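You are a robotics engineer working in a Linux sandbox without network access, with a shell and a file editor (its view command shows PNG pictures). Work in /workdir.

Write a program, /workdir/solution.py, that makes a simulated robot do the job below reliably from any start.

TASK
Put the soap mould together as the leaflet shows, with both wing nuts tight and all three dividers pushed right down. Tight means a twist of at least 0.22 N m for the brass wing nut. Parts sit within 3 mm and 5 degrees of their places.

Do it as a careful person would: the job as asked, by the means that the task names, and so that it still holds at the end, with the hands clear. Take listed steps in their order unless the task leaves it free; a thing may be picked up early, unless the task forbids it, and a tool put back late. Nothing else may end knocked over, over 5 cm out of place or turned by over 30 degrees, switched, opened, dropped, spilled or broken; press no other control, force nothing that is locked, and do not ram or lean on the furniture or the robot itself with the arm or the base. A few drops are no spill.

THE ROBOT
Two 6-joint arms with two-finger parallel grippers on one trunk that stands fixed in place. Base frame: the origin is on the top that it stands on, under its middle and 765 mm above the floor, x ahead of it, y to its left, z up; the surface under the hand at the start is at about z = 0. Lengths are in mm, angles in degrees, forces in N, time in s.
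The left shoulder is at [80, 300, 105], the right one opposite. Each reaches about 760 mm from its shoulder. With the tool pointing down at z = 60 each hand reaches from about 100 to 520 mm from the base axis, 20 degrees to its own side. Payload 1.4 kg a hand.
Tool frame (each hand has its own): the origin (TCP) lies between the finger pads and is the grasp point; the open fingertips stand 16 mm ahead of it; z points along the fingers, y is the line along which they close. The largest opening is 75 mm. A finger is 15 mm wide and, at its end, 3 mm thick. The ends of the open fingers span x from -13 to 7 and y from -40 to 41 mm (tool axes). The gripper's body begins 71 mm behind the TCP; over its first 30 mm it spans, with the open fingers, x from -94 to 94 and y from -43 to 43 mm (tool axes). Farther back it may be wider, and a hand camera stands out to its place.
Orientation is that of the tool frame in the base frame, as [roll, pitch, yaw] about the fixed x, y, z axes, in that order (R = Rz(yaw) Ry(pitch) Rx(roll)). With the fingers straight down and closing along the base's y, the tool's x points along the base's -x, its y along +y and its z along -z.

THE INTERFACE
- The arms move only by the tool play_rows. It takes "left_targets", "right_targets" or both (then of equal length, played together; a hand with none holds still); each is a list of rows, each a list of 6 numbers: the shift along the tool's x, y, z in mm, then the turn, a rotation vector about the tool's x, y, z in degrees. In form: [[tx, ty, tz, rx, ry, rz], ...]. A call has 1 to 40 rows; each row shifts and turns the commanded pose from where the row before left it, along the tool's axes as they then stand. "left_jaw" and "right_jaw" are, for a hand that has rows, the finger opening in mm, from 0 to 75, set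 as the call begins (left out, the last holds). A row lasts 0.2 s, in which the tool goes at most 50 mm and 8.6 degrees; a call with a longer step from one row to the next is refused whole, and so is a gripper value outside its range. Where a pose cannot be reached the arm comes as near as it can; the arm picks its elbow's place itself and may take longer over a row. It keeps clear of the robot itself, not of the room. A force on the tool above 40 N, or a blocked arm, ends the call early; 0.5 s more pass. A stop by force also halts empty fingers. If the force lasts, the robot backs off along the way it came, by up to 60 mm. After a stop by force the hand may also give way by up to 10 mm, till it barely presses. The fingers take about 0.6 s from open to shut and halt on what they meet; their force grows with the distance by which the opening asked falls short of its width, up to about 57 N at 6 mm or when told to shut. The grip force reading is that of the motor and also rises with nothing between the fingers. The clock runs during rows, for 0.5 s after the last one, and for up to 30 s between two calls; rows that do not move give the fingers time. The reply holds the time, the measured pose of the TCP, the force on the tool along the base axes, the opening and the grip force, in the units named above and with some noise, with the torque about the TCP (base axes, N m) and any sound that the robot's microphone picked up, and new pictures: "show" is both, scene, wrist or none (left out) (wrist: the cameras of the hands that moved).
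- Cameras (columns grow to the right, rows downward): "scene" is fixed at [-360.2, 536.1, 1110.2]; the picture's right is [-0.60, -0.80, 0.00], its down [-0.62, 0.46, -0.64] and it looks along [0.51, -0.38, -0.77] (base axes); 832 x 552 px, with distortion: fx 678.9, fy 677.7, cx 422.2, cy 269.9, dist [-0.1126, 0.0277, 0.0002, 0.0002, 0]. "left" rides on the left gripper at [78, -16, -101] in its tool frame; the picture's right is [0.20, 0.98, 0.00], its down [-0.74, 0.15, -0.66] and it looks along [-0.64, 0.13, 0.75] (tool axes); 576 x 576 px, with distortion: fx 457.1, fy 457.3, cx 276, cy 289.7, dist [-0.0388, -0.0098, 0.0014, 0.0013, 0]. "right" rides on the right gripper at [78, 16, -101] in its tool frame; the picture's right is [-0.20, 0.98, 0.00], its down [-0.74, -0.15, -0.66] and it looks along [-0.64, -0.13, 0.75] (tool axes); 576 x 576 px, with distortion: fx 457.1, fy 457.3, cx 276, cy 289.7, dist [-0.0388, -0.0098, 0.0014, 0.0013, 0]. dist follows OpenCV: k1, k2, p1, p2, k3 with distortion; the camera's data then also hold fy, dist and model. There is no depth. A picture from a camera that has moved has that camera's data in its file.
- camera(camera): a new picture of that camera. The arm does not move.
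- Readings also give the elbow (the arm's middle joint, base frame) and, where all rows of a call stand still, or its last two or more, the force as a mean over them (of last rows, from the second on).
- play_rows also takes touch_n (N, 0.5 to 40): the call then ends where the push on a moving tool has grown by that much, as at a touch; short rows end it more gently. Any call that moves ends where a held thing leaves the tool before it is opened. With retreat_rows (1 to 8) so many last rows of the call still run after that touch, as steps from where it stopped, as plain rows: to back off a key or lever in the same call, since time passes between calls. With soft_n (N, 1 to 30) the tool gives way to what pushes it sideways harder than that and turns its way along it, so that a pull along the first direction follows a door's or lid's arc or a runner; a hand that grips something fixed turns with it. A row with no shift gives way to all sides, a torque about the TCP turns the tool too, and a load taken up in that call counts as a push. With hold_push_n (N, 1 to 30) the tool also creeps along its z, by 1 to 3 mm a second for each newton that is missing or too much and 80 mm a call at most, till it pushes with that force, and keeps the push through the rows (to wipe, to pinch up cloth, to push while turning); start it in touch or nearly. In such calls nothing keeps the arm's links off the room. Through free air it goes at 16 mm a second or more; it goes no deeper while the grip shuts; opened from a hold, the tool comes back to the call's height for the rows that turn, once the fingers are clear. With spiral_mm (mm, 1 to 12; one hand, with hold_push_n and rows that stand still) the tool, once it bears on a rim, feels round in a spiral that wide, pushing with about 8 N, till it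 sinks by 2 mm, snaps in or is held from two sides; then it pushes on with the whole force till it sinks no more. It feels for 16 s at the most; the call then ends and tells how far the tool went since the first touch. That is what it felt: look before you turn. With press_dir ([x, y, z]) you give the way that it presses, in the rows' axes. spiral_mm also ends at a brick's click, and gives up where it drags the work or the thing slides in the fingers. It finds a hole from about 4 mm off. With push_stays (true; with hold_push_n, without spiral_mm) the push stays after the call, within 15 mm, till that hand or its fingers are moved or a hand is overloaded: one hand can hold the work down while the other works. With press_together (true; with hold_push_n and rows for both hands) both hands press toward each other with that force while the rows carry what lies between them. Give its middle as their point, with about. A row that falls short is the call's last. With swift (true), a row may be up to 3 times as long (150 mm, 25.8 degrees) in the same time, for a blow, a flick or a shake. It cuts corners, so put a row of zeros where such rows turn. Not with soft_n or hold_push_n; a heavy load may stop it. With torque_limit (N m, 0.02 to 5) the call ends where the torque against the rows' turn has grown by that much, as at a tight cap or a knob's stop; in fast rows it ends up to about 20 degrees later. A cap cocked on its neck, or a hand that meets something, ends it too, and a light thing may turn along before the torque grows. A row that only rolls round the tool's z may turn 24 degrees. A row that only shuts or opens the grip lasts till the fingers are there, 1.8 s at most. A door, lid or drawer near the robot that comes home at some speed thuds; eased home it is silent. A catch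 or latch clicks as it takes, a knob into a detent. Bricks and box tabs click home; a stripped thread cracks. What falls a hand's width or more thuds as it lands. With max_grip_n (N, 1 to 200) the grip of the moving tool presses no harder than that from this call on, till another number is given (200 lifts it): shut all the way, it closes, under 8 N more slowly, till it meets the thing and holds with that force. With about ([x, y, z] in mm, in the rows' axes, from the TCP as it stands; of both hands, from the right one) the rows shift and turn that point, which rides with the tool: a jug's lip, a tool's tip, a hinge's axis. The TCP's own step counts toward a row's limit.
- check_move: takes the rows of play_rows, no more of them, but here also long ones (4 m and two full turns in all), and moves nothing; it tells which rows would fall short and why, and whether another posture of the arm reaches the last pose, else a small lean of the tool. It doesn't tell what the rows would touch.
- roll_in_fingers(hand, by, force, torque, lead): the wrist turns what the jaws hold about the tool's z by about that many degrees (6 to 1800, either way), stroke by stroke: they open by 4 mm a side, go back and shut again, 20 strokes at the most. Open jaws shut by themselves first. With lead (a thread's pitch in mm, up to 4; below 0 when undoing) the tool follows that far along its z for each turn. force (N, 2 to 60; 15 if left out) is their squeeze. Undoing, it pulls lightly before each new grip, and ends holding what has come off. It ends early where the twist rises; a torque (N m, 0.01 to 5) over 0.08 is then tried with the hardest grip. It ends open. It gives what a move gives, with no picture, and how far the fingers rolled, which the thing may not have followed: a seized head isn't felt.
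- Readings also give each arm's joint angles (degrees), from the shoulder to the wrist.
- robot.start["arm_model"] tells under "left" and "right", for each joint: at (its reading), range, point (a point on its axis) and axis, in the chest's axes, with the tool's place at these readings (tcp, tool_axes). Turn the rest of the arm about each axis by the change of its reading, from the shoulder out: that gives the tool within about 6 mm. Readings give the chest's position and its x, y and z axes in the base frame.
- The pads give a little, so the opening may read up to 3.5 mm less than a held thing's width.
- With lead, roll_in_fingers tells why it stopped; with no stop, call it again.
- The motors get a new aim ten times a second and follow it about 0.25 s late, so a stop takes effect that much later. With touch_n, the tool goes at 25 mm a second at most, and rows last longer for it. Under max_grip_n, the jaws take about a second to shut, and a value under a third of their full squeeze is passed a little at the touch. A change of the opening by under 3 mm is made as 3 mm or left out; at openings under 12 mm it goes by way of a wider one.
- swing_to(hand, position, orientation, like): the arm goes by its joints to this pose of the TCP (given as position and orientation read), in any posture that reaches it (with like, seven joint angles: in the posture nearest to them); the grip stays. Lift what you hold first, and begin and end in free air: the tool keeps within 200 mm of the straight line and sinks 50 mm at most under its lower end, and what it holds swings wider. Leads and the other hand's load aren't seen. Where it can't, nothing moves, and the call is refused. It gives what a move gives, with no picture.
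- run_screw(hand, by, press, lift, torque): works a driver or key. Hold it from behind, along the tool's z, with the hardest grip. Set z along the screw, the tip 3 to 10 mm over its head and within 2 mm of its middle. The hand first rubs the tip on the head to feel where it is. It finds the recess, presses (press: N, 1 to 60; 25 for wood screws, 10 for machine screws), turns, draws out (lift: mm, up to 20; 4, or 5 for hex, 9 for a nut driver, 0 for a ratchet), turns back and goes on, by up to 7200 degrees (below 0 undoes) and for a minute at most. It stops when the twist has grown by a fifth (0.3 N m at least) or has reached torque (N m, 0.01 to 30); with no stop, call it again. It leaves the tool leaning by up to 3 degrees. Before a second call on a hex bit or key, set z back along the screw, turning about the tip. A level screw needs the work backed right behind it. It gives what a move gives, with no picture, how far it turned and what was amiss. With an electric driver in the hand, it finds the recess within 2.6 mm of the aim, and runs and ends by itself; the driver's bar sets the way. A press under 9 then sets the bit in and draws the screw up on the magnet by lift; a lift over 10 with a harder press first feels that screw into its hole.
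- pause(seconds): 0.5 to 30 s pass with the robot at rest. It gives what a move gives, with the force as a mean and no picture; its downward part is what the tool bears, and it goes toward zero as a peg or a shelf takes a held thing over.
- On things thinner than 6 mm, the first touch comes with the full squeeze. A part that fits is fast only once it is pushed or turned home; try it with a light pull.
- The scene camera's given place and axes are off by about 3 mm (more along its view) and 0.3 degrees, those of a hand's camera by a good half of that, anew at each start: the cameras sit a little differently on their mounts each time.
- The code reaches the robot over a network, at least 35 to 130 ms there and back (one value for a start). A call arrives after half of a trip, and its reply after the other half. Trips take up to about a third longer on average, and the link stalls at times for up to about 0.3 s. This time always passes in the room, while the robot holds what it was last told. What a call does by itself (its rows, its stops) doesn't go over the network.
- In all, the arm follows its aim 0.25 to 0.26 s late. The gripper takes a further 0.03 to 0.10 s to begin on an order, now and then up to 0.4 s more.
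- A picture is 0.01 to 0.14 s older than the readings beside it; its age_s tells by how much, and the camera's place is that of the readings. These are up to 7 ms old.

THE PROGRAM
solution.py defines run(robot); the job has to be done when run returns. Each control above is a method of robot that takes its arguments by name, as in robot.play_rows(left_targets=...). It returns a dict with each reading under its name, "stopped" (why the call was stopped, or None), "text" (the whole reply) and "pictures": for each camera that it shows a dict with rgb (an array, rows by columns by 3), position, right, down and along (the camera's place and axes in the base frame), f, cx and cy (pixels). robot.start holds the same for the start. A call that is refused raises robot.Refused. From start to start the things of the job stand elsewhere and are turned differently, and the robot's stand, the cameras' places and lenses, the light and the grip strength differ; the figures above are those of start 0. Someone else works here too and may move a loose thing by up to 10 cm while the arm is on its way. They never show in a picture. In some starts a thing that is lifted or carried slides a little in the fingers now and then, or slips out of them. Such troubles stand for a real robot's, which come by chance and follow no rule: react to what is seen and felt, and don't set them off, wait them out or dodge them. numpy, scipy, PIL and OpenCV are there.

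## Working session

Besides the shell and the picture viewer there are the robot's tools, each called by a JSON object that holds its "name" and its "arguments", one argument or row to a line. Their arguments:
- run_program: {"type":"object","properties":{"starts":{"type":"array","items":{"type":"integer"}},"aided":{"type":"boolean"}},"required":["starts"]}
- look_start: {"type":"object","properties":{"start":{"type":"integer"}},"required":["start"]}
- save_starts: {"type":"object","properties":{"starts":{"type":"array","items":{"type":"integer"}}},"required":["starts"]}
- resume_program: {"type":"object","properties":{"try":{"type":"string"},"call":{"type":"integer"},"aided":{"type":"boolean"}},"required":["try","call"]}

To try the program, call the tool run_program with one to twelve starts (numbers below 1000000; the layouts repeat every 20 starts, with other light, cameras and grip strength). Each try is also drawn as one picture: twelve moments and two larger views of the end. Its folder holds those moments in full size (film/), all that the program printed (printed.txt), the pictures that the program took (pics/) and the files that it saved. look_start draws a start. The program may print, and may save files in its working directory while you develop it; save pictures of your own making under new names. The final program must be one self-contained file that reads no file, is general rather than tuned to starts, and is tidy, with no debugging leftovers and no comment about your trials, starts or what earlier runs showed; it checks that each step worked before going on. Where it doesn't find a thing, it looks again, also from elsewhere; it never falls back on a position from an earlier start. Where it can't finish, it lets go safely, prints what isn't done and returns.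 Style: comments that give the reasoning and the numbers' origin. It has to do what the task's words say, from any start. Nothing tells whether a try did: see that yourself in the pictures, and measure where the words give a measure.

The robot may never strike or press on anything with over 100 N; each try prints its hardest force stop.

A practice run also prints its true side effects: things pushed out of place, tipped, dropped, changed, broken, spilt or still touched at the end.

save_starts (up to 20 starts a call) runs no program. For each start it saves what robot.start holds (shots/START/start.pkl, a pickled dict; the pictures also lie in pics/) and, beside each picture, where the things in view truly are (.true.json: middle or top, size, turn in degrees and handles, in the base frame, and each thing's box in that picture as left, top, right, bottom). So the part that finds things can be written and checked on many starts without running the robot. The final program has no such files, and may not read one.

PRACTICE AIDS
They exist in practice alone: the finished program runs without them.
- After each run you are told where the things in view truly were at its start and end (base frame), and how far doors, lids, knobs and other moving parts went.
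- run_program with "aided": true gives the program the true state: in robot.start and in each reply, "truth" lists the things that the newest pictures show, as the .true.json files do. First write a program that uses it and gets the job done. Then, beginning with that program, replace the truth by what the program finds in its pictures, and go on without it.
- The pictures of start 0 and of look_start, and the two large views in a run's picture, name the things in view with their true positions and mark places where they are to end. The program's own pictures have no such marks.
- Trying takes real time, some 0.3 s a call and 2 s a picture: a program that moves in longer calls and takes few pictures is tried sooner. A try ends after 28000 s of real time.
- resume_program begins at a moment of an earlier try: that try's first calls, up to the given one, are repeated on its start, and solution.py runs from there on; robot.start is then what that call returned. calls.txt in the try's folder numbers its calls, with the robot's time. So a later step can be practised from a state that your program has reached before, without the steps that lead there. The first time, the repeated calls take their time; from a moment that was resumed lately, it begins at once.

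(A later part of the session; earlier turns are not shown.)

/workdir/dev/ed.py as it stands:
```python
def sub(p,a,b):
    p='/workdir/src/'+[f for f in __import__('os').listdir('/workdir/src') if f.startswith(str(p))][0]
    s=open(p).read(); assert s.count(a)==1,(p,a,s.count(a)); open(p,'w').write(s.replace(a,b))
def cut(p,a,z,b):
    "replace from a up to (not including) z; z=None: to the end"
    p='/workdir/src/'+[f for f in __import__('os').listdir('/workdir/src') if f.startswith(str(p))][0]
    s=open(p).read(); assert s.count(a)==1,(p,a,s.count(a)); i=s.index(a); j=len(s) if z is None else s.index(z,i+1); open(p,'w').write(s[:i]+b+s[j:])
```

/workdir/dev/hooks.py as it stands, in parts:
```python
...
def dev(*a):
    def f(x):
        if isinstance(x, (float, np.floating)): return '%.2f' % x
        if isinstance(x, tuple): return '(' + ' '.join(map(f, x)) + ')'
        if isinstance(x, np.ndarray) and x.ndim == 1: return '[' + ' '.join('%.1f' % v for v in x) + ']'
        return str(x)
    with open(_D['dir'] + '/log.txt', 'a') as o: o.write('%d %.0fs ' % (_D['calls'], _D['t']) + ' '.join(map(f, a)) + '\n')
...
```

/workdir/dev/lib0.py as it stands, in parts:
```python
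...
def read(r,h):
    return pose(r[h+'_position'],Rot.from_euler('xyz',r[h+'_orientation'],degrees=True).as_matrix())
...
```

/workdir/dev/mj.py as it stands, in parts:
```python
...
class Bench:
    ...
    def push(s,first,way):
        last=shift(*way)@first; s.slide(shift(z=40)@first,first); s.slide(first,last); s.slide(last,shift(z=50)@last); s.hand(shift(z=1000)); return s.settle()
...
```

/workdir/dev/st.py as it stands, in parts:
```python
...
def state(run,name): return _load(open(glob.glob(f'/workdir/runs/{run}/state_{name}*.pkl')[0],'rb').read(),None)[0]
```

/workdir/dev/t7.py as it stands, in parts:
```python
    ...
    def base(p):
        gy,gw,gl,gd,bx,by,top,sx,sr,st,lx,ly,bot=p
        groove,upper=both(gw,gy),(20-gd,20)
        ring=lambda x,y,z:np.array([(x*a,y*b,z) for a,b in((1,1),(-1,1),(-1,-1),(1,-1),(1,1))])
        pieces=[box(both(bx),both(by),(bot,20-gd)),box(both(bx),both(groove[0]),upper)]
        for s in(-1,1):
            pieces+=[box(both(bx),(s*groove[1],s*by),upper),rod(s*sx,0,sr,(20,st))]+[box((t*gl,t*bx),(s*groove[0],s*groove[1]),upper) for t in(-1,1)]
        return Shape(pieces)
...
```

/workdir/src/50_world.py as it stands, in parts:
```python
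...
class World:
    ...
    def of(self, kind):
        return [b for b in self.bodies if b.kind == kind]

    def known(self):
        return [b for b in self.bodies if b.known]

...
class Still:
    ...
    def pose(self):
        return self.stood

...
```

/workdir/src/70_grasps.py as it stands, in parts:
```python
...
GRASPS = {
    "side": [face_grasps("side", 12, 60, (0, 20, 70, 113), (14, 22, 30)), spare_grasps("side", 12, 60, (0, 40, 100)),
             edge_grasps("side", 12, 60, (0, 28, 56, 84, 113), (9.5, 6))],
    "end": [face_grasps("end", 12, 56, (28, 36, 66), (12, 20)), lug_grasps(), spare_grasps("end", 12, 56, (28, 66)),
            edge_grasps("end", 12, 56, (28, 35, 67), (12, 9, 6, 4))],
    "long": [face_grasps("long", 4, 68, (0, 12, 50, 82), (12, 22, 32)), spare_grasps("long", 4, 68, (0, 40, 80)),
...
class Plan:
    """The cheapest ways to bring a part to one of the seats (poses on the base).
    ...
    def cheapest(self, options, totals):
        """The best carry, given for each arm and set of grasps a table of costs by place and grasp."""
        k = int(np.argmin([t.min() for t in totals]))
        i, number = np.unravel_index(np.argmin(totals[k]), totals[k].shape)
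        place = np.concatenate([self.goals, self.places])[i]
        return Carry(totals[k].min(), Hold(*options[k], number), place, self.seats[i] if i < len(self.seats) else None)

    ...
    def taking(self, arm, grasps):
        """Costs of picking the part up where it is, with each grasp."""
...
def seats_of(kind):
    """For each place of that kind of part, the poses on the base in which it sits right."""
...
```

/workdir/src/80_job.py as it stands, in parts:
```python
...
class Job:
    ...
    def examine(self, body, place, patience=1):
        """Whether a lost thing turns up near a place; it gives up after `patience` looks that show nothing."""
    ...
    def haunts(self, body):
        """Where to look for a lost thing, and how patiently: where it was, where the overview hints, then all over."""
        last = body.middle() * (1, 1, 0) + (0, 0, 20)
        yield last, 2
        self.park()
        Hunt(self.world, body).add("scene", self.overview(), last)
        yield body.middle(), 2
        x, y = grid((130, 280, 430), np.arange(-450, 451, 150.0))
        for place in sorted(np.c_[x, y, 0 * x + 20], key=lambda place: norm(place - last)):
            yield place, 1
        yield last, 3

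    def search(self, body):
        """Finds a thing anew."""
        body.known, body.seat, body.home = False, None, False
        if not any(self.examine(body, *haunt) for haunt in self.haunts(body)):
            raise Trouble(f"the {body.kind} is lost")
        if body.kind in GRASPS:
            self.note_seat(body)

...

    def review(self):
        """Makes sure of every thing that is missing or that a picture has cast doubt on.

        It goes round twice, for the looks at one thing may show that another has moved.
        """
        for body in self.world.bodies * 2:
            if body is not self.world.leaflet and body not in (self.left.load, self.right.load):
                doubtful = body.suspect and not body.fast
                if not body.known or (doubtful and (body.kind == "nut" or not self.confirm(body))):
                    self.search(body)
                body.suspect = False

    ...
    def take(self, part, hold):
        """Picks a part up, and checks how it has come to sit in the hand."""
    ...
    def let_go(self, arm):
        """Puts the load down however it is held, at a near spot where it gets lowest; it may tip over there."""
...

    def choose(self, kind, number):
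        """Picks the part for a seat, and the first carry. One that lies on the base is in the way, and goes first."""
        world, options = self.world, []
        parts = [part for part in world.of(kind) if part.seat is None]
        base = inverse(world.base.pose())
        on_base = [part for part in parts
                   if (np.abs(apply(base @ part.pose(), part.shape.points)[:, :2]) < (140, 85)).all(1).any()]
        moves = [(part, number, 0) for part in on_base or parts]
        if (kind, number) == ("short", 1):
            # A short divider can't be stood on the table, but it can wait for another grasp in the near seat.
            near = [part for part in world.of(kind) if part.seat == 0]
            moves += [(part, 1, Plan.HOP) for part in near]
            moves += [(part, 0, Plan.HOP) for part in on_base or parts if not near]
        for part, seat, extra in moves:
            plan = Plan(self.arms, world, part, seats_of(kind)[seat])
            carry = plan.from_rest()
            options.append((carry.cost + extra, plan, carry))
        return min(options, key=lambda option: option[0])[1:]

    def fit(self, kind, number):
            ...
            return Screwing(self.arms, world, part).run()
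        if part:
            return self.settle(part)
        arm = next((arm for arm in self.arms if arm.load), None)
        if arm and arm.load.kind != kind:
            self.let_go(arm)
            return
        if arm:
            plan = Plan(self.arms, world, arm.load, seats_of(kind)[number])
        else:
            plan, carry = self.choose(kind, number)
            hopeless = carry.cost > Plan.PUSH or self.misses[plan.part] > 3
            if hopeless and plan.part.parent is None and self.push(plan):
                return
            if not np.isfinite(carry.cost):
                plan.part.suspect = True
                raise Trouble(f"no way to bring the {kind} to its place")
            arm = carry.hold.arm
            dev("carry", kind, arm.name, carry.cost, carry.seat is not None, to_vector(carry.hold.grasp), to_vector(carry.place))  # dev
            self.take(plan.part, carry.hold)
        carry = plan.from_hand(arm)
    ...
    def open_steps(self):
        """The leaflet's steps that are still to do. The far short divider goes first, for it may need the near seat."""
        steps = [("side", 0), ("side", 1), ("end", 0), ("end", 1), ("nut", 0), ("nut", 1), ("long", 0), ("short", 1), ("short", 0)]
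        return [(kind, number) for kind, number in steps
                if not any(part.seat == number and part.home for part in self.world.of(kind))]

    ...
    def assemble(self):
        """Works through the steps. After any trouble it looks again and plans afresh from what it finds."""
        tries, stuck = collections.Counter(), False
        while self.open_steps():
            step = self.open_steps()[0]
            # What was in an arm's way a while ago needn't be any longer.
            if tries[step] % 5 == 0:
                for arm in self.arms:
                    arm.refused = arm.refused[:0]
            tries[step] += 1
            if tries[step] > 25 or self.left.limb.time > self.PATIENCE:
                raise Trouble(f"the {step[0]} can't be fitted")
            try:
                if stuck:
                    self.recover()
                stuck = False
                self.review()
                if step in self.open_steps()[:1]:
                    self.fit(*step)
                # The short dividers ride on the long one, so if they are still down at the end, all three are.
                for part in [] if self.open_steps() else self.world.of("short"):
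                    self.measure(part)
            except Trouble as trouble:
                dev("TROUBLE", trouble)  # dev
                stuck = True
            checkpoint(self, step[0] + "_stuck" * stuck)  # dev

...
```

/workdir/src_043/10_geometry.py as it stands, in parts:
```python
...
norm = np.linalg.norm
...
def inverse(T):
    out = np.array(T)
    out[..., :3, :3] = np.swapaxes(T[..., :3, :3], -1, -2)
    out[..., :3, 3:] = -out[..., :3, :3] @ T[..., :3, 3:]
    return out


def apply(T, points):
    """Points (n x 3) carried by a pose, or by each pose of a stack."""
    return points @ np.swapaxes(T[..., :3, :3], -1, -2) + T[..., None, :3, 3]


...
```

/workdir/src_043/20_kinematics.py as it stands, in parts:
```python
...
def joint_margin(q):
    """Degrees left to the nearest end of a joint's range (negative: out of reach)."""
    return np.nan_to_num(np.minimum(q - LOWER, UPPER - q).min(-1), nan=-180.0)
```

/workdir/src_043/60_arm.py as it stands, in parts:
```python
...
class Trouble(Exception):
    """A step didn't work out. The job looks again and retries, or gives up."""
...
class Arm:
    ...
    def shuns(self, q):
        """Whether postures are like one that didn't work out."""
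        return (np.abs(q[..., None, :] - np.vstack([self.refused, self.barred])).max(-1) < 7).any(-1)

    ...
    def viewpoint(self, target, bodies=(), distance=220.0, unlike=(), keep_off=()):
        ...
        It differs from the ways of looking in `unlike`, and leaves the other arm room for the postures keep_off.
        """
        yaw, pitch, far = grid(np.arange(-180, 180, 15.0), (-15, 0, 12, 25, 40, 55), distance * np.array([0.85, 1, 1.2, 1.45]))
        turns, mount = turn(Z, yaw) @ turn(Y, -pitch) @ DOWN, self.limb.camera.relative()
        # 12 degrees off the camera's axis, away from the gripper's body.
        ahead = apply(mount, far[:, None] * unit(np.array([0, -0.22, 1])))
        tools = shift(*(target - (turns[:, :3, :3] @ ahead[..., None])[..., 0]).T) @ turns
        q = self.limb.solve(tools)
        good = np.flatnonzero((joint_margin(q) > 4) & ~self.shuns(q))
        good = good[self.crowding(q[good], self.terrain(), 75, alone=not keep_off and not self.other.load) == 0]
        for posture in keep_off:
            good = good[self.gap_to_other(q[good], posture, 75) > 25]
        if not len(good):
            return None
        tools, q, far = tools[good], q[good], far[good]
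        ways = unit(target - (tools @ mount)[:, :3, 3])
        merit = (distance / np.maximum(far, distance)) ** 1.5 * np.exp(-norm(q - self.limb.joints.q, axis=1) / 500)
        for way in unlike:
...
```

```bash
cd /workdir && cat src/50_world.py
```

```text
class Limb:
    """Where an arm and its camera truly are, as far as the estimate knows."""

    def __init__(self, estimate, name, start):
        self.estimate, self.name, self.side = estimate, name, 1 if name == "left" else -1
        self.joints = Joints(estimate, self.side)
        self.hand = Frame(estimate, self.joints, sigma=sigmas(0.7, 0.7, 1.0, 1.0))
        self.tool = Frame(estimate, self.hand, sigma=self.UNEXPLAINED)
        self.note(start)
        picture = start["pictures"][name]
        self.lens = Lens(picture)
        self.camera = Frame(estimate, self.tool, inverse(self.read) @ camera_pose(picture), sigmas(1.7, 1.7, 0.25, 0.25))
        self.q_seen = self.joints.q

    # What the joints' terms leave unexplained; it changes smoothly with the posture.
    UNEXPLAINED = sigmas(0.8, 0.8, 0.25, 0.25)

    def note(self, reply):
        """Takes in the readings of a reply."""
        self.read = shift(*reply[self.name + "_position"])
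        self.read[:3, :3] = Rotation.from_euler("xyz", reply[self.name + "_orientation"], degrees=True).as_matrix()
        q = solve_joints(self.side, self.read)
        self.joints.q = q if np.isfinite(q).all() else np.delete(reply[self.name + "_joint angles"], 2)
        self.time, self.opening = reply["time_s"], reply[self.name + "_opening"]
        self.force = np.array(reply.get(self.name + "_mean force", reply[self.name + "_force"]))
        self.torque = np.array(reply[self.name + "_wrist_torque"])

    def age(self):
        """Lets go of the unexplained part, the more the farther the joints went since the last picture."""
        keep = 0.98 * np.exp(-0.5 * (norm(self.joints.q - self.q_seen) / 40) ** 2)
        self.estimate.forget(self.tool.slots, keep)
        self.tool.loosen(self.UNEXPLAINED * np.sqrt(1 - keep ** 2))
        self.q_seen = self.joints.q

    def frames(self, q):
        """The true frames of the links, and last the tool's, at these readings."""
        stand = self.joints.parent.pose()
        frames = [stand @ F for F in chain(self.side, self.joints.true(np.asarray(q)))]
        return frames[:-1] + [frames[-1] @ self.hand.relative() @ self.tool.relative()]

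    def solve(self, T):
        """The joint readings at which the tool truly is at T."""
        wanted = inverse(self.joints.parent.pose()) @ T @ inverse(self.hand.relative() @ self.tool.relative())
        q = true = solve_joints(self.side, wanted)
        for _ in range(3):
            q = true - (self.joints.true(q) - q)
        return q


def robot_outline(limb, other, camera, tool=None, opening=None):
    """The pieces and balls of both arms, in the axes of a camera (limb's own, or the scene's)."""
    back = inverse(camera)
    pieces, balls = [apply(back, p) for p in MAST], []
    for arm in (limb, other):
        mine = arm is limb and tool is not None
        T = back @ (tool if mine else arm.tool.pose())
        pieces += [apply(T, p) for p in hand_pieces(opening if mine else arm.opening)]
        if not mine:
            pieces += [apply(T, p) for p in camera_pieces(arm.side)]
            centres, radii = arm_balls(arm.frames(arm.joints.q))
            balls += zip(apply(back, centres), radii)
    return pieces, balls


class World:
    """The robot and the things of the job, kept up to date from pictures."""

    ENOUGH = 8.0        # weight of edges in view, about three long ones, below which a body isn't judged
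    FITS = 0.38         # share of matching edges: between a right fit's and a wrong one's

    def __init__(self, start):
        self.estimate = e = Estimate()
        self.limbs = {name: Limb(e, name, start) for name in ("left", "right")}
        # The brief's 3 mm and 0.3 degrees.
        self.overview = Frame(e, None, camera_pose(start["pictures"]["scene"]), sigmas(3, 4, 0.3, 0.3))
        self.bodies = [Body(e, kind) for kind in ("base", "left board", "right board", "leaflet", "side", "side",
                                                  "end", "end", "long", "short", "short", "nut", "nut")]
        self.base, self.left_board, self.right_board, self.leaflet = self.bodies[:4]
        for board, racks in ((self.left_board, LEFT_RACKS), (self.right_board, RIGHT_RACKS)):
            for kind, places in racks.items():
                for part, (x, y) in zip(self.of(kind), places):
                    part.place(board, shift(x, y, BOARD_TOP), (3, 0.3, 0.1, 0.7, 0.1, 0.3))
        self.find_mounts(start)

    def find_mounts(self, start):
        """The hand cameras sit a little differently each time; the fingers' outlines tell how."""
        fingers = Body(self.estimate, "nut")
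        for name, limb in self.limbs.items():
            fingers.shape = Shape(hand_pieces(limb.opening)[:10], step=1.5)
            fingers.place(limb.tool, shift(), sigmas(0.2, 0.2, 0.05, 0.05))
            view = View(start["pictures"][name], limb.camera)
            view.block([])
            fit = Fit(self.estimate, view, [fingers], [fingers])
            fit.search([fingers])
            fit.polish()
            fit.commit()

    def of(self, kind):
        return [b for b in self.bodies if b.kind == kind]

    def known(self):
        return [b for b in self.bodies if b.known]

    def view(self, name, picture, scale=1.0):
        """A picture made ready for fitting, with the robot itself masked out."""
        limb = self.limbs.get(name)
        view = View(picture, limb.camera if limb else self.overview, scale)
        if limb:
            other = self.limbs["right" if name == "left" else "left"]
            view.block(*robot_outline(limb, other, view.camera.pose(), limb.tool.pose(), limb.opening))
        else:
            view.block(*robot_outline(*self.limbs.values(), view.camera.pose()))
        return view

    def see(self, view, watch=()):
        """Corrects the estimate by a picture, and returns the verdict on each body.

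        The watched bodies are searched for one by one. A body that doesn't fit has no say.
        """
        for limb in self.limbs.values():
            limb.age()
        for body in self.known():
            body.loosen(sigmas(0.1, 0.05, 0.015, 0.03))     # so that no fit is ever final
        bodies = [b for b in self.known() if b is not self.leaflet or view.camera is self.overview]
        for healing in (False, True):
            fit = Fit(self.estimate, view, bodies, self.known())
            fit.search(bodies)
            fit.search(bodies, 600)
            for body in watch:
                fit.search([b for b in bodies if b.rides_on(body)], 1200)
            fit.polish()
            verdict = fit.verdict()
            # What stands free and fits badly in plain view may have been nudged: doubt it, and fit again.
            # Not so a nut, which may have rolled or dropped a step as well.
            nudged = [b for b, (shown, share) in verdict.items()
                      if b.parent is None and b.kind != "nut" and shown > 4 * self.ENOUGH and share < self.FITS + 0.1]
            if healing or not nudged or view.camera is self.overview:
                break
            fit.undo()
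            for body in nudged:
                body.loosen(sigmas(4, 0.3, 0.1, 1.5))
            # If several seem to have moved at once, it is likelier the hand that is off.
            view.camera.parent.loosen(sigmas(5, 5, 1.3, 1.3) * (len(nudged) > 1))
            watch = list(watch) + nudged
        for body, (shown, share) in verdict.items():
            if shown > self.ENOUGH * (1 if body in watch else 3):
                # What stands on a body bears witness for it.
                weights, shares = np.transpose([v for b, v in verdict.items() if b.rides_on(body)])
                body.suspect = max(share, np.average(shares, weights=weights) - 0.1) < self.FITS - 0.05
        # A glimpse of a vaguely known body matches too easily to be believed.
        fit.bodies = [b for b, (shown, share) in verdict.items()
                      if share >= self.FITS and shown > (3 if b.doubt() < 2 or b in watch else 4 * self.ENOUGH)]
        if sum(verdict[b][0] for b in fit.bodies) < self.ENOUGH:
            fit.undo()
            return {b: (shown, min(share, CHANCE)) for b, (shown, share) in verdict.items()}
        fit.move(0)
        fit.polish((SHARP,) * 3)
        fit.commit()
        return verdict

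    def sinking(self, body):
        """How deep a body reaches into the table or a known thing; negative if it floats."""
        points = apply(body.pose(), np.vstack([body.shape.points, body.shape.skin]))
        return max([-points[:, 2].min()] + [b.shape.depth(apply(inverse(b.pose()), points)).max()
                                            for b in self.known() if not b.rides_on(body)])


class Still:
    """A camera as it stood when it took a picture."""

    def __init__(self, camera):
        self.stood = camera.pose()

    def pose(self):
        return self.stood

    def motion(self):
        return np.zeros((6, Estimate.SIZE))


class Hunt:
    """Finds a body, with what rides on it, whose pose isn't known.

    In one picture, wood grain and parallel edges can pass for a part; in two from different sides they don't.
    """

    def __init__(self, world, body):
        self.world, self.body = world, body
        self.group = [b for b in world.bodies if b.rides_on(body)]
        self.others = [b for b in world.known() if b not in self.group]
        self.views, self.poses = [], []

    def guess(self, view, turns, places, spacing, count):
        """The most promising distinct poses among all turns (poses) shifted to all places (n x 3).

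        For speed, the outline and the colours of each turn are moved about as they are.
        """
        camera, middle, scores = view.camera.pose(), places.mean(0), []
        moves = ((places - middle) @ camera[:3, :3]).astype(np.float32)[:, None]
        for T in turns:
            self.body.place(None, shift(*middle) @ T, np.zeros(6))
            c = Contour(view, camera, self.group, self.group, anywhere=True)
            i = np.arange(len(c.points))[::len(c.points) // 110 + 1]
            points = c.points[i].astype(np.float32) + moves
            pixels = view.project(points)
            found = view.shows(pixels, points[..., 2]) * (agreement(*view.match(pixels, c.bins[i]), 2.0) - CHANCE)
            skin, colours = (a[::len(a) // 110 + 1] for a in skin_in_sight(camera, self.group, self.group))
            scores.append(found @ c.weights[i] / max(c.weights[i].sum(), 1e-9)
                          + 0.7 * view.colour_match(skin.astype(np.float32) + moves, colours).mean(1))
        order = np.argsort(-np.ravel(scores))[:3000]
        poses, chosen = shift(*places[order % len(places)].T) @ turns[order // len(places)], []
        corners = self.body.shape.corners[::5]
        while len(poses) and len(chosen) < count:
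            chosen.append(poses[0])
            poses = poses[norm(apply(poses, corners) - apply(poses[0], corners), axis=-1).max(1) > spacing]
        return chosen

    def fit(self, view):
        """Fits the body alone to a picture. Returns a score, the weight of edges in view, and whether it fits."""
        estimate, body, screens = self.world.estimate, self.body, self.group + self.others
        own = np.zeros_like(estimate.spread)
        own[body.slots, body.slots] = estimate.spread[body.slots, body.slots]
        fit = Fit(estimate, view, self.group, screens, own)
        fit.search(self.group, 300)
        fit.polish()
        estimate.spread[body.slots, body.slots] = fit.spread()[body.slots, body.slots]
        body.loosen(sigmas(1.2, 1.2, 0.5, 0.5))     # by that much the cameras of two pictures may disagree
        shown, share = np.transpose(list(fit.verdict().values()))
        shown, share = shown.sum(), shown @ share / max(shown.sum(), 1e-9)
        match = view.colour_match(*skin_in_sight(view.camera.pose(), self.group, screens))
        colour = match.sum() / max(np.count_nonzero(match), 1)
        return (shown * (share - World.FITS + 0.7 * colour) - 0.25 * fit.z @ fit.z, shown,
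                share > World.FITS + 0.05 and colour > -0.2)

    def choose(self, view, poses, sigma, pivot=None):
        """Leaves the body at that pose which, fitted to one picture, does best. Returns whether it fits."""
        results = []
        for T in poses:
            self.body.place(None, T, sigma, pivot)
            results.append((*self.fit(view), self.body.pose()))
        _, shown, fits, T = max(results, key=lambda result: result[0])
        self.body.place(None, T, sigma, pivot)
        return fits and shown > World.ENOUGH

    def brass_spots(self, view):
        """Middles of the brass patches that no known nut explains, taken to lie 15 mm up."""
        camera, height = view.camera.pose(), 15.0
        mask = ((view.classes()[COLOURS.index("brass")] > 0) & np.isinf(view.blocked)).astype(np.uint8)
        for body in self.others:
            points = apply(inverse(camera) @ body.pose(), body.shape.corners)
            if body.kind == "nut" and points[:, 2].min() > 20:
                outline = cv2.convexHull(view.project(points).astype(np.int32))
                cv2.fillConvexPoly(mask, outline, 0)
                cv2.polylines(mask, [outline], True, 0, 7)
        # Glints split a patch, so pieces within about 10 mm are joined.
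        pixel = (camera[2, 3] - height) / view.focal[0] * 1.2
        size = int(10 / pixel) | 1
        count, labels = cv2.connectedComponents(cv2.dilate(mask, np.ones((size, size), np.uint8)))
        found = []
        for k in range(1, count):
            v, u = np.nonzero(mask * (labels == k))
            ray = camera[:3, :3] @ np.r_[((u.mean(), v.mean()) - view.centre) / view.focal, 1]
            depth = (height - camera[2, 3]) / min(ray[2], -1e-3)
            found.append((len(u) * (depth / view.focal[0]) ** 2, camera[:3, 3] + depth * ray))
        # A nut shows 200 to 700 mm^2, of which glints and shade may take most.
        return [place for area, place in found if 40 < area < 1600 and -50 < place[0] < 560 and abs(place[1]) < 620]

    def resting_guesses(self, view, near):
        """Poses in which the body may rest: a nut at the brass patches, all else as far off as it can have got."""
        shape, nut = self.body.shape, self.body.kind == "nut"
        centres, offsets = [near], np.arange(-120, 121, 6.0)
        if nut:
            spots = sorted(self.brass_spots(view), key=lambda spot: norm(spot - near))
            centres, offsets = spots[:1] + centres * bool(not spots or norm(spots[0] - near) > 12), offsets[14:27] / 2.4
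        ground = Terrain(self.others)
        ground.widened[0] = cv2.medianBlur(ground.heights.clip(0, 255).astype(np.uint8), 31)
        x, y = grid(offsets, offsets)
        poses = []
        for centre, tilts in itertools.product(centres, RESTS.get(self.body.kind, [[0]])):
            yaw, tilt = grid(np.arange(0, 360, min(8 / shape.radius / RAD, 15)), tilts)
            turns = turn(Z, yaw) @ turn(X, tilt) @ shift(*-shape.middle)
            turns = shift(z=-apply(turns, shape.corners)[..., 2].min(1)) @ turns
            places = np.c_[centre[0] + x, centre[1] + y, 0 * x][np.hypot(x, y) < 1.1 * offsets[-1]]
            places[:, 2] = ground.under(places)
            poses += self.guess(view, turns, places, 6 if nut else 12, 6)
        return poses

    def seated_guesses(self, near):
        """Poses in those free seats of the mould that are near."""
        kind, base = self.body.kind, self.world.base
        taken = [b.seat for b in self.others if b.kind == kind]
        seats = seats_of(kind) if kind in RESTS and base.known else []
        poses = [T for number, turns in enumerate(seats) if number not in taken for T in base.pose() @ turns[:9]]
        return [T for T in poses if norm(T[:2, 3] - near[:2]) < 40]

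    def frozen(self, name, picture, scale):
        """A view in which the edges of known things don't count, with those edges and how well each shows."""
        view = self.world.view(name, picture, scale)
        view.camera = Still(view.camera)
        c = Contour(view, view.camera.pose(), self.others, self.others)
        if self.body.kind != "nut":
            for pixel in c.pixels:
                cv2.circle(view.blocked, tuple(map(int, pixel + 0.5)), 2, 0.0, -1)
        return view, c.points, c.weights * (agreement(*view.match(c.pixels, c.bins), 1.5) - World.FITS)

    def add(self, name, picture, near):
        """Takes in one more picture and leaves the body at the likeliest pose.

        Returns how many more pictures bear that pose out than speak against it.
        """
        body, results = self.body, []
        # The guesses lie some 3 pixels apart in the coarse picture.
        coarse = self.frozen(name, picture, 1.0 if name == "scene" else 0.6 if body.kind == "nut" else 0.36)[0]
        self.views.insert(0, self.frozen(name, picture, 1.0 if name == "scene" else 0.75))
        angle = min(4 / body.shape.radius / RAD, 9)
        for T in self.poses + self.seated_guesses(near) + self.resting_guesses(coarse, near):
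            body.place(None, T, sigmas(3, 4, 1.5 * angle, angle) if body.kind in RESTS else sigmas(6, 0.3, 0.05, 2.5))
            if body.kind in RESTS:
                body.loosen((0, 0, 0, 9, 0, 0), T @ shift(*body.shape.middle))
            self.fit(coarse)
            total, votes = 0.0, 0
            for view, edges, showing in self.views:
                score, shown, fits = self.fit(view)
                # Known edges that it would hide must not show.
                total += score - showing.sum() + showing[Screen(view.camera.pose(), self.group).visible(edges)].sum()
                votes += (shown > World.ENOUGH) * (1 if fits else -1)
            amiss = max(abs(self.world.sinking(body)) - 4, 0)
            results.append((total - amiss, votes * (amiss < 4), body.pose()))
        results.sort(key=lambda result: -result[0])
        # Turned over, a part differs only by its notches, which the next picture may show better.
        self.poses = [T for _, _, T in results[:5]]
        self.poses += [self.poses[0] @ body.shape.turned_over(axis) for axis in (X, Y) if body.kind in RESTS]
        body.place(None, self.poses[0], sigmas(2, 1.5, angle / 2, angle / 2) if body.kind in RESTS else sigmas(3, 0.3, 0.05, 1))
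        dev("  find?", body.kind, near, body.middle(), tilt_of(body.pose()), results[0][1], np.array([r[0] for r in results[:5]]))  # dev
        return int(results[0][1])
```

```bash
cd /workdir && cat dev/st.py; ls runs/043_start82 runs/043_start86 | head -120; tail -c 1500 runs/043_start86/printed.txt
```

```text
import os; os.environ.setdefault('OPENBLAS_NUM_THREADS','1')
exec(open('/workdir/dev/sim0.py').read())
RESUME=''
exec(open('/workdir/dev/hooks.py').read()); _D['dir']='/tmp'
def state(run,name): return _load(open(glob.glob(f'/workdir/runs/{run}/state_{name}*.pkl')[0],'rb').read(),None)[0]
runs/043_start82:
calls.txt
film
film.png
log.txt
o0000_left.jpg
o0000_right.jpg
o0000_scene.jpg
o0008_left.jpg
o0009_right.jpg
o0009_scene.jpg
o0013_left.jpg
o0017_left.jpg
o0021_right.jpg
o0025_right.jpg
o0031_right.jpg
o0038_right.jpg
o0045_right.jpg
o0050_right.jpg
o0056_left.jpg
o0058_left.jpg
o0062_left.jpg
o0067_left.jpg
o0073_right.jpg
o0078_right.jpg
o0082_left.jpg
o0083_right.jpg
o0088_left.jpg
o0090_left.jpg
o0095_left.jpg
o0102_left.jpg
o0109_right.jpg
o0112_right.jpg
o0116_left.jpg
o0117_right.jpg
o0126_right.jpg
o0128_right.jpg
o0132_right.jpg
o0145_right.jpg
o0149_right.jpg
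o0157_left.jpg
o0164_left.jpg
o0168_left.jpg
o0172_left.jpg
o0179_right.jpg
o0182_right.jpg
o0185_left.jpg
o0192_left.jpg
o0199_right.jpg
o0206_left.jpg
o0210_left.jpg
o0214_left.jpg
o0218_left.jpg
o0225_right.jpg
o0231_left.jpg
o0236_left.jpg
o0240_right.jpg
o0244_right.jpg
o0248_left.jpg
o0256_right.jpg
o0265_left.jpg
o0269_left.jpg
o0273_left.jpg
o0277_right.jpg
o0284_right.jpg
o0288_right.jpg
o0293_right.jpg
o0297_right.jpg
o0301_right.jpg
o0305_left.jpg
o0309_left.jpg
o0313_left.jpg
o0318_right.jpg
o0322_right.jpg
o0326_right.jpg
o0333_left.jpg
o0337_left.jpg
o0341_left.jpg
o0344_left.jpg
o0348_right.jpg
o0355_right.jpg
o0362_right.jpg
o0366_right.jpg
o0374_right.jpg
o0378_right.jpg
o0382_right.jpg
o0389_left.jpg
o0396_right.jpg
o0400_left.jpg
o0407_right.jpg
o0411_left.jpg
o0415_left.jpg
o0420_left.jpg
o0424_right.jpg
o0428_left.jpg
o0432_right.jpg
o0436_right.jpg
o0440_left.jpg
o0450_right.jpg
o0457_left.jpg
o0461_left.jpg
o0465_left.jpg
o0469_right.jpg
o0476_right.jpg
o0480_right.jpg
o0486_right.jpg
o0490_right.jpg
o0494_right.jpg
o0498_left.jpg
o0502_left.jpg
o0506_left.jpg
o0511_right.jpg
o0515_right.jpg
o0519_right.jpg
o0523_right.jpg
o0527_left.jpg
o0531_right.jpg
o0540_right.jpg
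o0545_right.jpg
o0553_right.jpg
Giving up: the side can't be fitted.
Not done: side 2, end 1, end 2, nut 1, nut 2, long 1, short 2, short 1.
```

```bash
cd /workdir && ls runs/043_start82/state_* runs/043_start86/state_* | sed 's/.*state_//' | tr '\n' ' '; echo; grep -n "SHAPES\|BASE_TOP\|STUD_X\|GROOVE_Y" src/30_shapes.py | head -20; grep -E "TROUBLE|found|carry" runs/043_start86/log.txt | cut -c1-170 | head -50
```

```text
109_hover.pkl 117_side.pkl 140_end_stuck.pkl 25_survey.pkl 326_end_stuck.pkl 523_end_stuck.pkl 604_side.pkl 609_side_stuck.pkl 625_side.pkl 648_side_stuck.pkl 665_side_stuck.pkl 677_side.pkl 697_side_stuck.pkl 708_side.pkl 725_side_stuck.pkl 73_hover.pkl 765_side_stuck.pkl 778_side.pkl 797_side_stuck.pkl 809_side.pkl 838_side.pkl 83_side.pkl 110_hover.pkl 138_side.pkl 163_hover.pkl 173_side.pkl 201_end_stuck.pkl 25_survey.pkl 260_end_stuck.pkl 283_end.pkl 298_side.pkl 326_side.pkl 375_side.pkl 383_side_stuck.pkl 385_side_stuck.pkl 398_side.pkl 411_side_stuck.pkl 423_side.pkl 434_side_stuck.pkl 445_side.pkl 456_side_stuck.pkl 468_side.pkl 486_side_stuck.pkl 497_side.pkl 516_side_stuck.pkl 528_side.pkl 538_side_stuck.pkl 548_side.pkl 559_side_stuck.pkl 570_side.pkl 588_side_stuck.pkl 
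118:BASE_TOP, GROOVE_FLOOR, GROOVE_Y = 20.0, 16.0, 51.2
119:STUD_X, STUD_TOP = 122.3, 92.0
131:    groove, upper = both(6.35, GROOVE_Y), (GROOVE_FLOOR, BASE_TOP)
134:        pieces += [box(both(length), (s * groove[1], s * width), upper), rod(s * STUD_X, 0, 3.9, (BASE_TOP, STUD_TOP - 1))]
143:    plate = comb(150, 12, 56, both(GROOVE_Y), 12.8, (0, 29))
144:    return Shape(plate + [lug] + ribs, [(circle(0, NOTCH_X - STUD_X, 56, 4.7, 12), UP)])
176:SHAPES = {
38 41s found nut [199.1 -197.5 16.9] 91.84
89 108s found nut [146.4 -111.8 15.6] 117.29
89 108s carry side left 0.00 True [-2.0 0.0 39.0 0.0 180.0 0.0] [299.0 90.2 15.7 0.0 0.1 -83.1]
138 167s carry side left 0.32 True [-1.2 0.0 39.1 -0.0 -175.0 -0.0] [196.9 77.2 15.7 0.0 0.1 -83.1]
173 209s carry end right 1.15 True [0.0 -30.8 39.9 -116.4 116.4 20.5] [259.4 -14.7 19.8 0.1 0.0 6.9]
200 233s TROUBLE the DROP end 9 16
201 234s TROUBLE the end slipped from the fingers
209 252s found end [275.1 -74.1 23.6] 66.94
225 285s found end [316.1 -137.5 34.8] 8.16
225 285s carry end right 22.63 False [-32.4 17.6 28.0 -15.7 119.3 -119.3] [274.0 -23.4 157.3 -29.9 52.6 95.9]
260 335s TROUBLE the end holds the fingers 25.7 mm apart
283 369s found side [218.1 64.8 36.5] 58.75
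315 445s found end [172.2 -62.4 22.7] 39.81
342 558s found side [204.9 63.6 36.5] 59.26
342 558s carry side right 26.34 False [-0.0 10.5 32.2 -0.0 139.9 -113.3] [294.0 -27.1 157.7 -42.9 69.1 115.2]
383 622s TROUBLE the left arm finds no free way
385 622s TROUBLE the left arm finds no free way
398 641s carry side left 0.00 True [2.0 -0.0 39.0 -180.0 0.0 0.0] [186.4 60.8 15.8 0.0 -0.0 96.1]
411 652s TROUBLE the left arm finds no free way
423 663s carry side left 0.41 True [3.5 -0.0 38.5 -179.3 0.0 15.7] [186.4 60.9 15.7 -0.0 -0.1 96.1]
434 673s TROUBLE the left arm finds no free way
434 673s TROUBLE the left arm finds no free way
445 687s carry side left 0.00 True [2.0 -0.0 39.0 -180.0 0.0 0.0] [186.7 61.2 15.8 -0.0 -0.1 96.0]
456 696s TROUBLE the left arm finds no free way
468 708s carry side right 0.76 True [-3.5 0.0 38.5 0.0 170.0 0.0] [186.7 61.6 15.7 -0.0 -0.1 96.0]
486 726s TROUBLE the right arm finds no free way
486 726s TROUBLE the right arm finds no free way
497 738s carry side left 0.00 True [2.0 -0.0 39.0 -180.0 0.0 0.0] [186.5 61.6 15.6 -0.1 -0.0 96.1]
516 756s TROUBLE the left arm finds no free way
528 769s carry side left 0.44 True [3.5 -0.0 38.5 -179.3 0.0 15.7] [186.6 62.1 15.5 -0.1 -0.0 96.1]
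538 778s TROUBLE the left arm finds no free way
538 778s TROUBLE the left arm finds no free way
548 790s carry side left 0.00 True [2.0 -0.0 39.0 -180.0 0.0 0.0] [186.5 62.3 15.4 -0.1 -0.1 96.1]
559 799s TROUBLE the left arm finds no free way
570 810s carry side right 0.89 True [-3.5 0.0 38.5 0.0 170.0 0.0] [186.7 62.5 15.4 -0.1 -0.1 96.1]
588 828s TROUBLE the right arm finds no free way
```

```bash
cd /workdir && sed -n 112,200p src/30_shapes.py; cat > dev/t58.py <<'E'
exec(open('/workdir/dev/st.py').read())
for run,name in (('043_start82','604'),('043_start82','677'),('043_start86','326'),('043_start86','398'),('043_start86','25_')):
    job=state(run,name); w=job.world; B=inverse(w.base.pose()); print(run,name,job.open_steps()[0])
    for p in w.bodies[4:]:
        if p.parent is None:
            P=apply(B@p.pose(),p.shape.points); print('  ',p.kind,p.known,P.min(0).round(),P.max(0).round(),(np.abs(P[:,:2])-(140,85)).max(1).min().round(1))
E
python3 dev/t58.py
```

```text
        """The edge points that can show from there; round surfaces show only their outline."""
        front = np.einsum("nfk,nk->nf", self.normals, eye - self.points) > 0
        return np.flatnonzero(np.where(self.rounded, front[:, 0] != front[:, 1], front.any(1)))


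UP = (0.0, 0.0, 1.0)
BASE_TOP, GROOVE_FLOOR, GROOVE_Y = 20.0, 16.0, 51.2
STUD_X, STUD_TOP = 122.3, 92.0
NOTCH_X, SLOT_X = 99.2, 31.1
WALL_TOP = 76.0                 # of the sides and ends, once in the mould
BOARD_TOP = 8.0
WING_TIP = (22.7, 15.7)         # radius and height of a wing's outermost point
NUT_BITES, PITCH = 7.3, 1.25    # a nut slides down the stud to that far over the lug; the thread is M8
NUT_LYING = 117.0               # the tilt at which a nut rests on its boss and both wings


def base_shape():
    """It is 280 x 170, but its rounded edges show 0.4 mm further in."""
    length, width = 139.6, 84.6
    groove, upper = both(6.35, GROOVE_Y), (GROOVE_FLOOR, BASE_TOP)
    pieces = [box(both(length), both(width), (0.5, GROOVE_FLOOR)), box(both(length), both(groove[0]), upper)]
    for s in (-1, 1):
        pieces += [box(both(length), (s * groove[1], s * width), upper), rod(s * STUD_X, 0, 3.9, (BASE_TOP, STUD_TOP - 1))]
        pieces += [box((t * 120.9, t * length), (s * groove[0], s * groove[1]), upper) for t in (-1, 1)]
    return Shape(pieces)


def end_shape():
    """The lug lies toward -y, the two ribs toward +y."""
    lug = box(both(14.75), (-37, -6), (44, 56))
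    ribs = [box((s * 2.45, s * 7.45), (6, 10), (0, 54)) for s in (-1, 1)]
    plate = comb(150, 12, 56, both(GROOVE_Y), 12.8, (0, 29))
    return Shape(plate + [lug] + ribs, [(circle(0, NOTCH_X - STUD_X, 56, 4.7, 12), UP)])


def nut_shape():
    """z is the thread's axis and the wings lie along x."""
    wing = ((7.9, 4), (19.5, 8.5), WING_TIP, (20, 22.5), (12, 21.8), (7.9, 13))
    wings = [np.array([(s * r, y, z) for r, z in wing for y in both(2.25)]) for s in (-1, 1)]
    bore = [(circle(0, 0, 11, 4.3, 12), UP), (circle(0, 0, 0, 4.3, 12), (0, 0, -1))]
    return Shape([rod(0, 0, 8.8, (0, 11))] + wings, bore, step=1.5, colour="brass")


def board_shape(racks):
    """A felt board with racks, each two rails: (x, y, length, gap)."""
    rails = [box(both(length / 2, x), (y + s * gap / 2, y + s * (gap / 2 + 6.2)), (BOARD_TOP, 23))
             for x, y, length, gap in racks for s in (-1, 1)]
    felt = np.array([(132.2 * x, 102.2 * y, BOARD_TOP) for x, y in ((1, 1), (-1, 1), (-1, -1), (1, -1), (1, 1))])
    shape = Shape([box(both(140), both(110), (0, BOARD_TOP))] + rails, [(felt, UP)])
    shape.colours[(np.abs(shape.skin) < felt[0] + 0.01).all(1)] = COLOURS.index("felt")
    return shape


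def leaflet_shape():
    """A panel that leans back; it is cut into strips so that a map of heights shows the slope."""
    zs = np.linspace(0, 265, 12)
    return Shape([np.array([(x, y, z) for z in pair for x in both(210) for y in both(2, 94 - 0.575 * z)])
                  for pair in zip(zs, zs[1:])], step=8.0, colour="white")


# Where the parts stand on their boards.
LEFT_RACKS = {"side": [(0, 0), (0, 70)], "long": [(0, -70)]}
RIGHT_RACKS = {"end": [(40, 75), (40, 5)], "short": [(-60, -78), (65, -78)]}

SHAPES = {
    "base": base_shape(),
    "side": Shape(comb(240, 12, 60, both(NOTCH_X), 13, (32, 60))),
    "end": end_shape(),
    "long": Shape(comb(185, 4, 68, both(SLOT_X), 4.7, (34, 68)), colour="white"),
    "short": Shape(comb(88.5, 4, 68, [0], 4.8, (0, 34)), colour="blue"),
    "nut": nut_shape(),
    "left board": board_shape([(x, y, 140, 12.3) for x, y in LEFT_RACKS["side"]]
                              + [(x, y, 120, 4.3) for x, y in LEFT_RACKS["long"]]),
    "right board": board_shape([(x + d, y, 15.6, 12.7) for x, y in RIGHT_RACKS["end"] for d in both(28.2)]
                               + [(x, y, 70, 4.5) for x, y in RIGHT_RACKS["short"]]),
    "leaflet": leaflet_shape(),
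}

# The tilts about its length at which a part can come to rest: standing, lying, and leaning on something.
# The other things only stand.
RESTS = {"side": [(0, 180), (90,), (45, 70, 110, 135)],
         "end": [(0, 180), (55, -90), (-50, 90, -130)],
         "long": [(0,), (90,), (30, 60, 120, 150)],
         "short": [(0,), (90,), (30, 60, 120, 150)],
         "nut": [(0, 180), (65, 90, NUT_LYING)]}

# The robot's own outline. A finger (that on +y, its pad at y = 0) has at each
# z its back x, the y of its inner face and the y of its outer face.
FINGER_FRONT = 4.4
043_start82 604 ('side', 1)
   end True [-123.  -65.   32.] [-75.  89. 112.] -64.3
   nut True [-235.   62.    9.] [-190.   80.   32.] 49.9
   nut True [-331.   79.    9.] [-296.  119.   27.] 156.2
043_start82 677 ('side', 1)
   side True [-219.  115.   -1.] [ -6. 248.  63.] 29.6
   end True [-124.  -63.   32.] [-76.  91. 111.] -63.1
   nut True [-237.   64.    9.] [-191.   82.   32.] 51.2
   nut True [-333.   81.   10.] [-298.  121.   27.] 157.7
043_start86 326 ('side', 1)
   side False [-79.  36.  16.] [161.  93.  57.] -49.4
   end True [-240. -118.    8.] [-183.   33.   66.] 42.7
   end True [-203.   54.   -0.] [-46. 151.  63.] -27.2
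   nut True [-282.   67.    9.] [-240.   98.   26.] 100.1
   nut True [-190.  110.    9.] [-145.  138.   29.] 29.8
043_start86 398 ('side', 1)
   side True [ -80. -132.   -1.] [ 160. -102.   59.] 17.1
   end True [-239. -133.    8.] [-183.   18.   66.] 42.7
   end True [-207.   49.   -0.] [-49. 146.  63.] -30.1
   nut True [-282.   52.    9.] [-240.   84.   26.] 99.7
   nut True [-190.   96.    9.] [-145.  124.   29.] 15.7
043_start86 25_ ('side', 0)
   nut False [-253.   78.    8.] [-235.  124.   31.] 95.4
   nut False [-253.   78.    8.] [-235.  124.   31.] 95.4
```

```bash
cd /workdir && cat > /tmp/e.py <<'E'
exec(open('dev/ed.py').read())
sub(60,'''        good = np.flatnonzero((joint_margin(q) > 4) & ~self.shuns(q))
''','''        # An upper arm that leans back by over 40 degrees may sag the other way, which the estimate doesn't cover.
        good = np.flatnonzero((joint_margin(q) > 4) & (q[:, 1] > -40) & ~self.shuns(q))
''')
sub(80,'''        for place in sorted(np.c_[x, y, 0 * x + 20], key=lambda place: norm(place - last)):
            yield place, 1
        yield last, 3
''','''        for places in np.array_split(sorted(np.c_[x, y, 0 * x + 20], key=lambda place: norm(place - last)), (4, 10)):
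            yield from ((place, 1) for place in places)
            yield last, 3
''')
sub(80,'''        if not any(self.examine(body, *haunt) for haunt in self.haunts(body)):
            raise Trouble(f"the {body.kind} is lost")
''','''        for haunt in self.haunts(body):
            if self.examine(body, *haunt):
                break
            # In falling, it may have knocked a larger thing out of place, and be taken to lie behind that.
            self.review(self.world.bodies[:self.world.bodies.index(body)])
        else:
            raise Trouble(f"the {body.kind} is lost")
''')
sub(80,'''    def review(self):
        """Makes sure of every thing that is missing or that a picture has cast doubt on.
''','''    def review(self, bodies):
        """Makes sure of each of these things that is missing or that a picture has cast doubt on.
''')
sub(80,'for body in self.world.bodies * 2:','for body in bodies * 2:')
sub(80,'self.review()','self.review(self.world.bodies)')
cut(80,'    def choose(self, kind, number):','        moves = [(part, number, 0)','''    def strays(self):
        """The loose parts that lie on the base or reach over it. They are in the way, so they go first."""
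        base = self.world.base
        return [part for part in self.world.known() if part.kind in GRASPS and part.parent is None and
                (np.abs(apply(inverse(base.pose()) @ part.pose(), part.shape.points)) < base.shape.corners.max(0))[:, :2].all(1).any()]

    def clear_away(self, part):
        """Moves a stray part whose turn hasn't come, with any grasp or else by a push. Returns whether there was a way to."""
        plan = Plan(self.arms, self.world, part, seats_of(part.kind)[0])
        carry = plan.cheapest(plan.options, [plan.taking(*option)[None] for option in plan.options])
        dev("clear away", part.kind, carry.cost)  # dev
        if np.isinf(carry.cost) or self.misses[part] > 3:
            return self.push(plan)
        self.take(part, carry.hold)
        self.let_go(carry.hold.arm)
        return True

    def choose(self, kind, number):
        """Picks the part for a seat, and the first carry."""
        world, options = self.world, []
        parts = [part for part in world.of(kind) if part.seat is None]
        parts = [part for part in self.strays() if part.kind == kind] or parts
''')
sub(80,'moves = [(part, number, 0) for part in on_base or parts]','moves = [(part, number, 0) for part in parts]')
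sub(80,'for part in on_base or parts if not near]','for part in parts if not near]')
sub(80,'''            plan = Plan(self.arms, world, arm.load, seats_of(kind)[number])
        else:
''','''            plan = Plan(self.arms, world, arm.load, seats_of(kind)[number])
        elif any(self.clear_away(part) for part in self.strays() if part.kind != kind):
            return
        else:
''')
E
python3 /tmp/e.py && grep -n "review\|def \|setattr" dev/hooks.py | head -30; grep -n "review\|on_base" dev/fake.py dev/mj.py dev/replay.py; cat dev/fake.py | head -120
```

```text
7:def dev(*a):
8:    def f(x):
15:    def __init__(self, robot): self.r = robot; self.start = robot.start; self.Refused = robot.Refused
16:    def __getattr__(self, name):
17:        def call(**kw):
31:    def persistent_id(self, o):
40:    def persistent_load(self, p):
45:def _load(data, robot):
47:def checkpoint(job, label, **extra):
51:def _overlay(w, view):
57:def _see_logged(self, view, watch=(), **kw):
65:def run(robot):
84:def _true(name):
86:def _watch(r):
# fake.py start [drop kind tilt y]: the whole job on a kinematic stand-in, to catch plain errors
import os; os.environ.setdefault('OPENBLAS_NUM_THREADS','1')
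exec(open('/workdir/dev/sim0.py').read())
def dev(*a):
    if a[0] in('TROUBLE','tight') or os.environ.get('V') and a[0].strip() not in('move','stroke','lower'): print(R.n,*[x.round(1) if isinstance(x,np.ndarray) else x for x in a],flush=True)
class R:
    n=0; width={'left':0,'right':0}; turned=0; seq=''
    class Refused(Exception): pass
    def __init__(s,k):
        s.start=pickle.load(open(f'/workdir/shots/{k}/start.pkl','rb')); s.r=dict(s.start,stopped=None); s.T={}
    def play_rows(s,**kw):
        R.n+=1; s.r['stopped']=None
        for h in('left','right'):
            if h+'_targets' not in kw: continue
            T=s.T.get(h,job.world.limbs[h].read); rows=np.array(kw[h+'_targets']); k=3 if kw.get('swift') else 1
            assert len(rows)<=40 and norm(rows[:,:3],axis=1).max()<=50*k and norm(rows[:,3:],axis=1).max()<=8.6*k,(rows,k)
            for r in rows: T=T@to_pose(r)
            s.T[h]=T; s.r[h+'_position']=T[:3,3]; s.r[h+'_orientation']=Rotation.from_matrix(T[:3,:3]).as_euler('xyz',degrees=True)
            if h+'_jaw' in kw: s.r[h+'_opening']=kw[h+'_jaw'] or R.width[h]-1
            if 'torque_limit' in kw: R.turned+=1
            s.r[h+'_wrist_torque']=[0,0,0.5 if R.turned%5==0 else 0]
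            if 'torque_limit' in kw and R.turned%5 in (0,4): s.r['stopped']='torque'
        return s.r
    def check_move(s,**kw): R.n+=1; return {'text':''}
    def camera(s,camera): R.n+=1; return {'pictures':s.start['pictures']}
    def pause(s,**kw): return s.r
class V:
    def __init__(s,*a): pass
World.view=lambda s,*a:V()
def _see(s,view,watch=()):
    for b in watch:
        if b.parent is s.base and not b.home and not b.fast:
            S=np.concatenate(seats_of(b.kind)); b.place(s.base,S[np.argmin(sum(apart(S,b.relative())))],np.zeros(6))
    return {b:(np.float64(50),np.float64(.7)) for b in s.known()}
World.see=_see
TRUE={}
def _add(s,name,p,near): s.body.place(None,TRUE[s.body],np.zeros(6)); s.views.append(0); return len(s.views)
Hunt.add=_add
_seize,_down,_hover,_run=Job.seize,Job.set_down,Job.hover,Screwing.run
def seize(s,part,hold,*a): R.width[hold.arm.name]=hold.width; R.seq+=' %s%s%.0f'%(hold.arm.name[0].upper(),part.kind[:2],hold.width); return _seize(s,part,hold,*a)
def down(s,arm,place):
    part=arm.load; _down(s,arm,place); m=apply(place,part.shape.middle[None])[0]
    t=tilt_of(place); lay(s.world,part,m[:2],yaw_of(place),0 if t<45 and part.kind in('nut','side','end') else np.sign(place[2,1]+1e-9)*90); TRUE[part]=part.pose()
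DROP=sys.argv[2:]
def hover(s,arm,seat):
    r=_hover(s,arm,seat); part=arm.load
    if DROP and DROP[1]==part.kind:
        mode,_,tilt,y=DROP; DROP.clear(); keep=part.parent,part.local; B=s.world.base.pose()
        lay(s.world,part,apply(B,np.array([[0,float(y),0]]))[0,:2],yaw_of(B)+3,float(tilt)); TRUE[part]=part.pose(); part.place(*keep,np.zeros(6))
        s.robot.r[arm.name+'_opening']=0 if mode=='drop' else 2
    return r

def srun(s): s.note(s.state()[0],3); R.width[s.arm.name]=45.4; s.nut.fast=True; return _run(s)
Job.seize,Job.set_down,Job.hover,Screwing.run=seize,down,hover,srun
for k in map(int,sys.argv[1].split(',')):
    t=time.time(); R.n=0; R.seq=''; DROP[:]=sys.argv[2:]; job=Job(R(k)); w,_=setup(k,'side',90)
    for a,b in zip(job.world.bodies,w.bodies):
        if b.parent is None: a.place(None,b.pose(),np.zeros(6))
        a.known=a.kind!='nut'; TRUE[a]=b.pose()
    job.surveyed=True; Job.survey=lambda s:s.park()
    job.park(); job.run(); print(k,'calls',R.n,'open',job.open_steps(),R.seq,'%.0fs'%(time.time()-t),flush=True)
```

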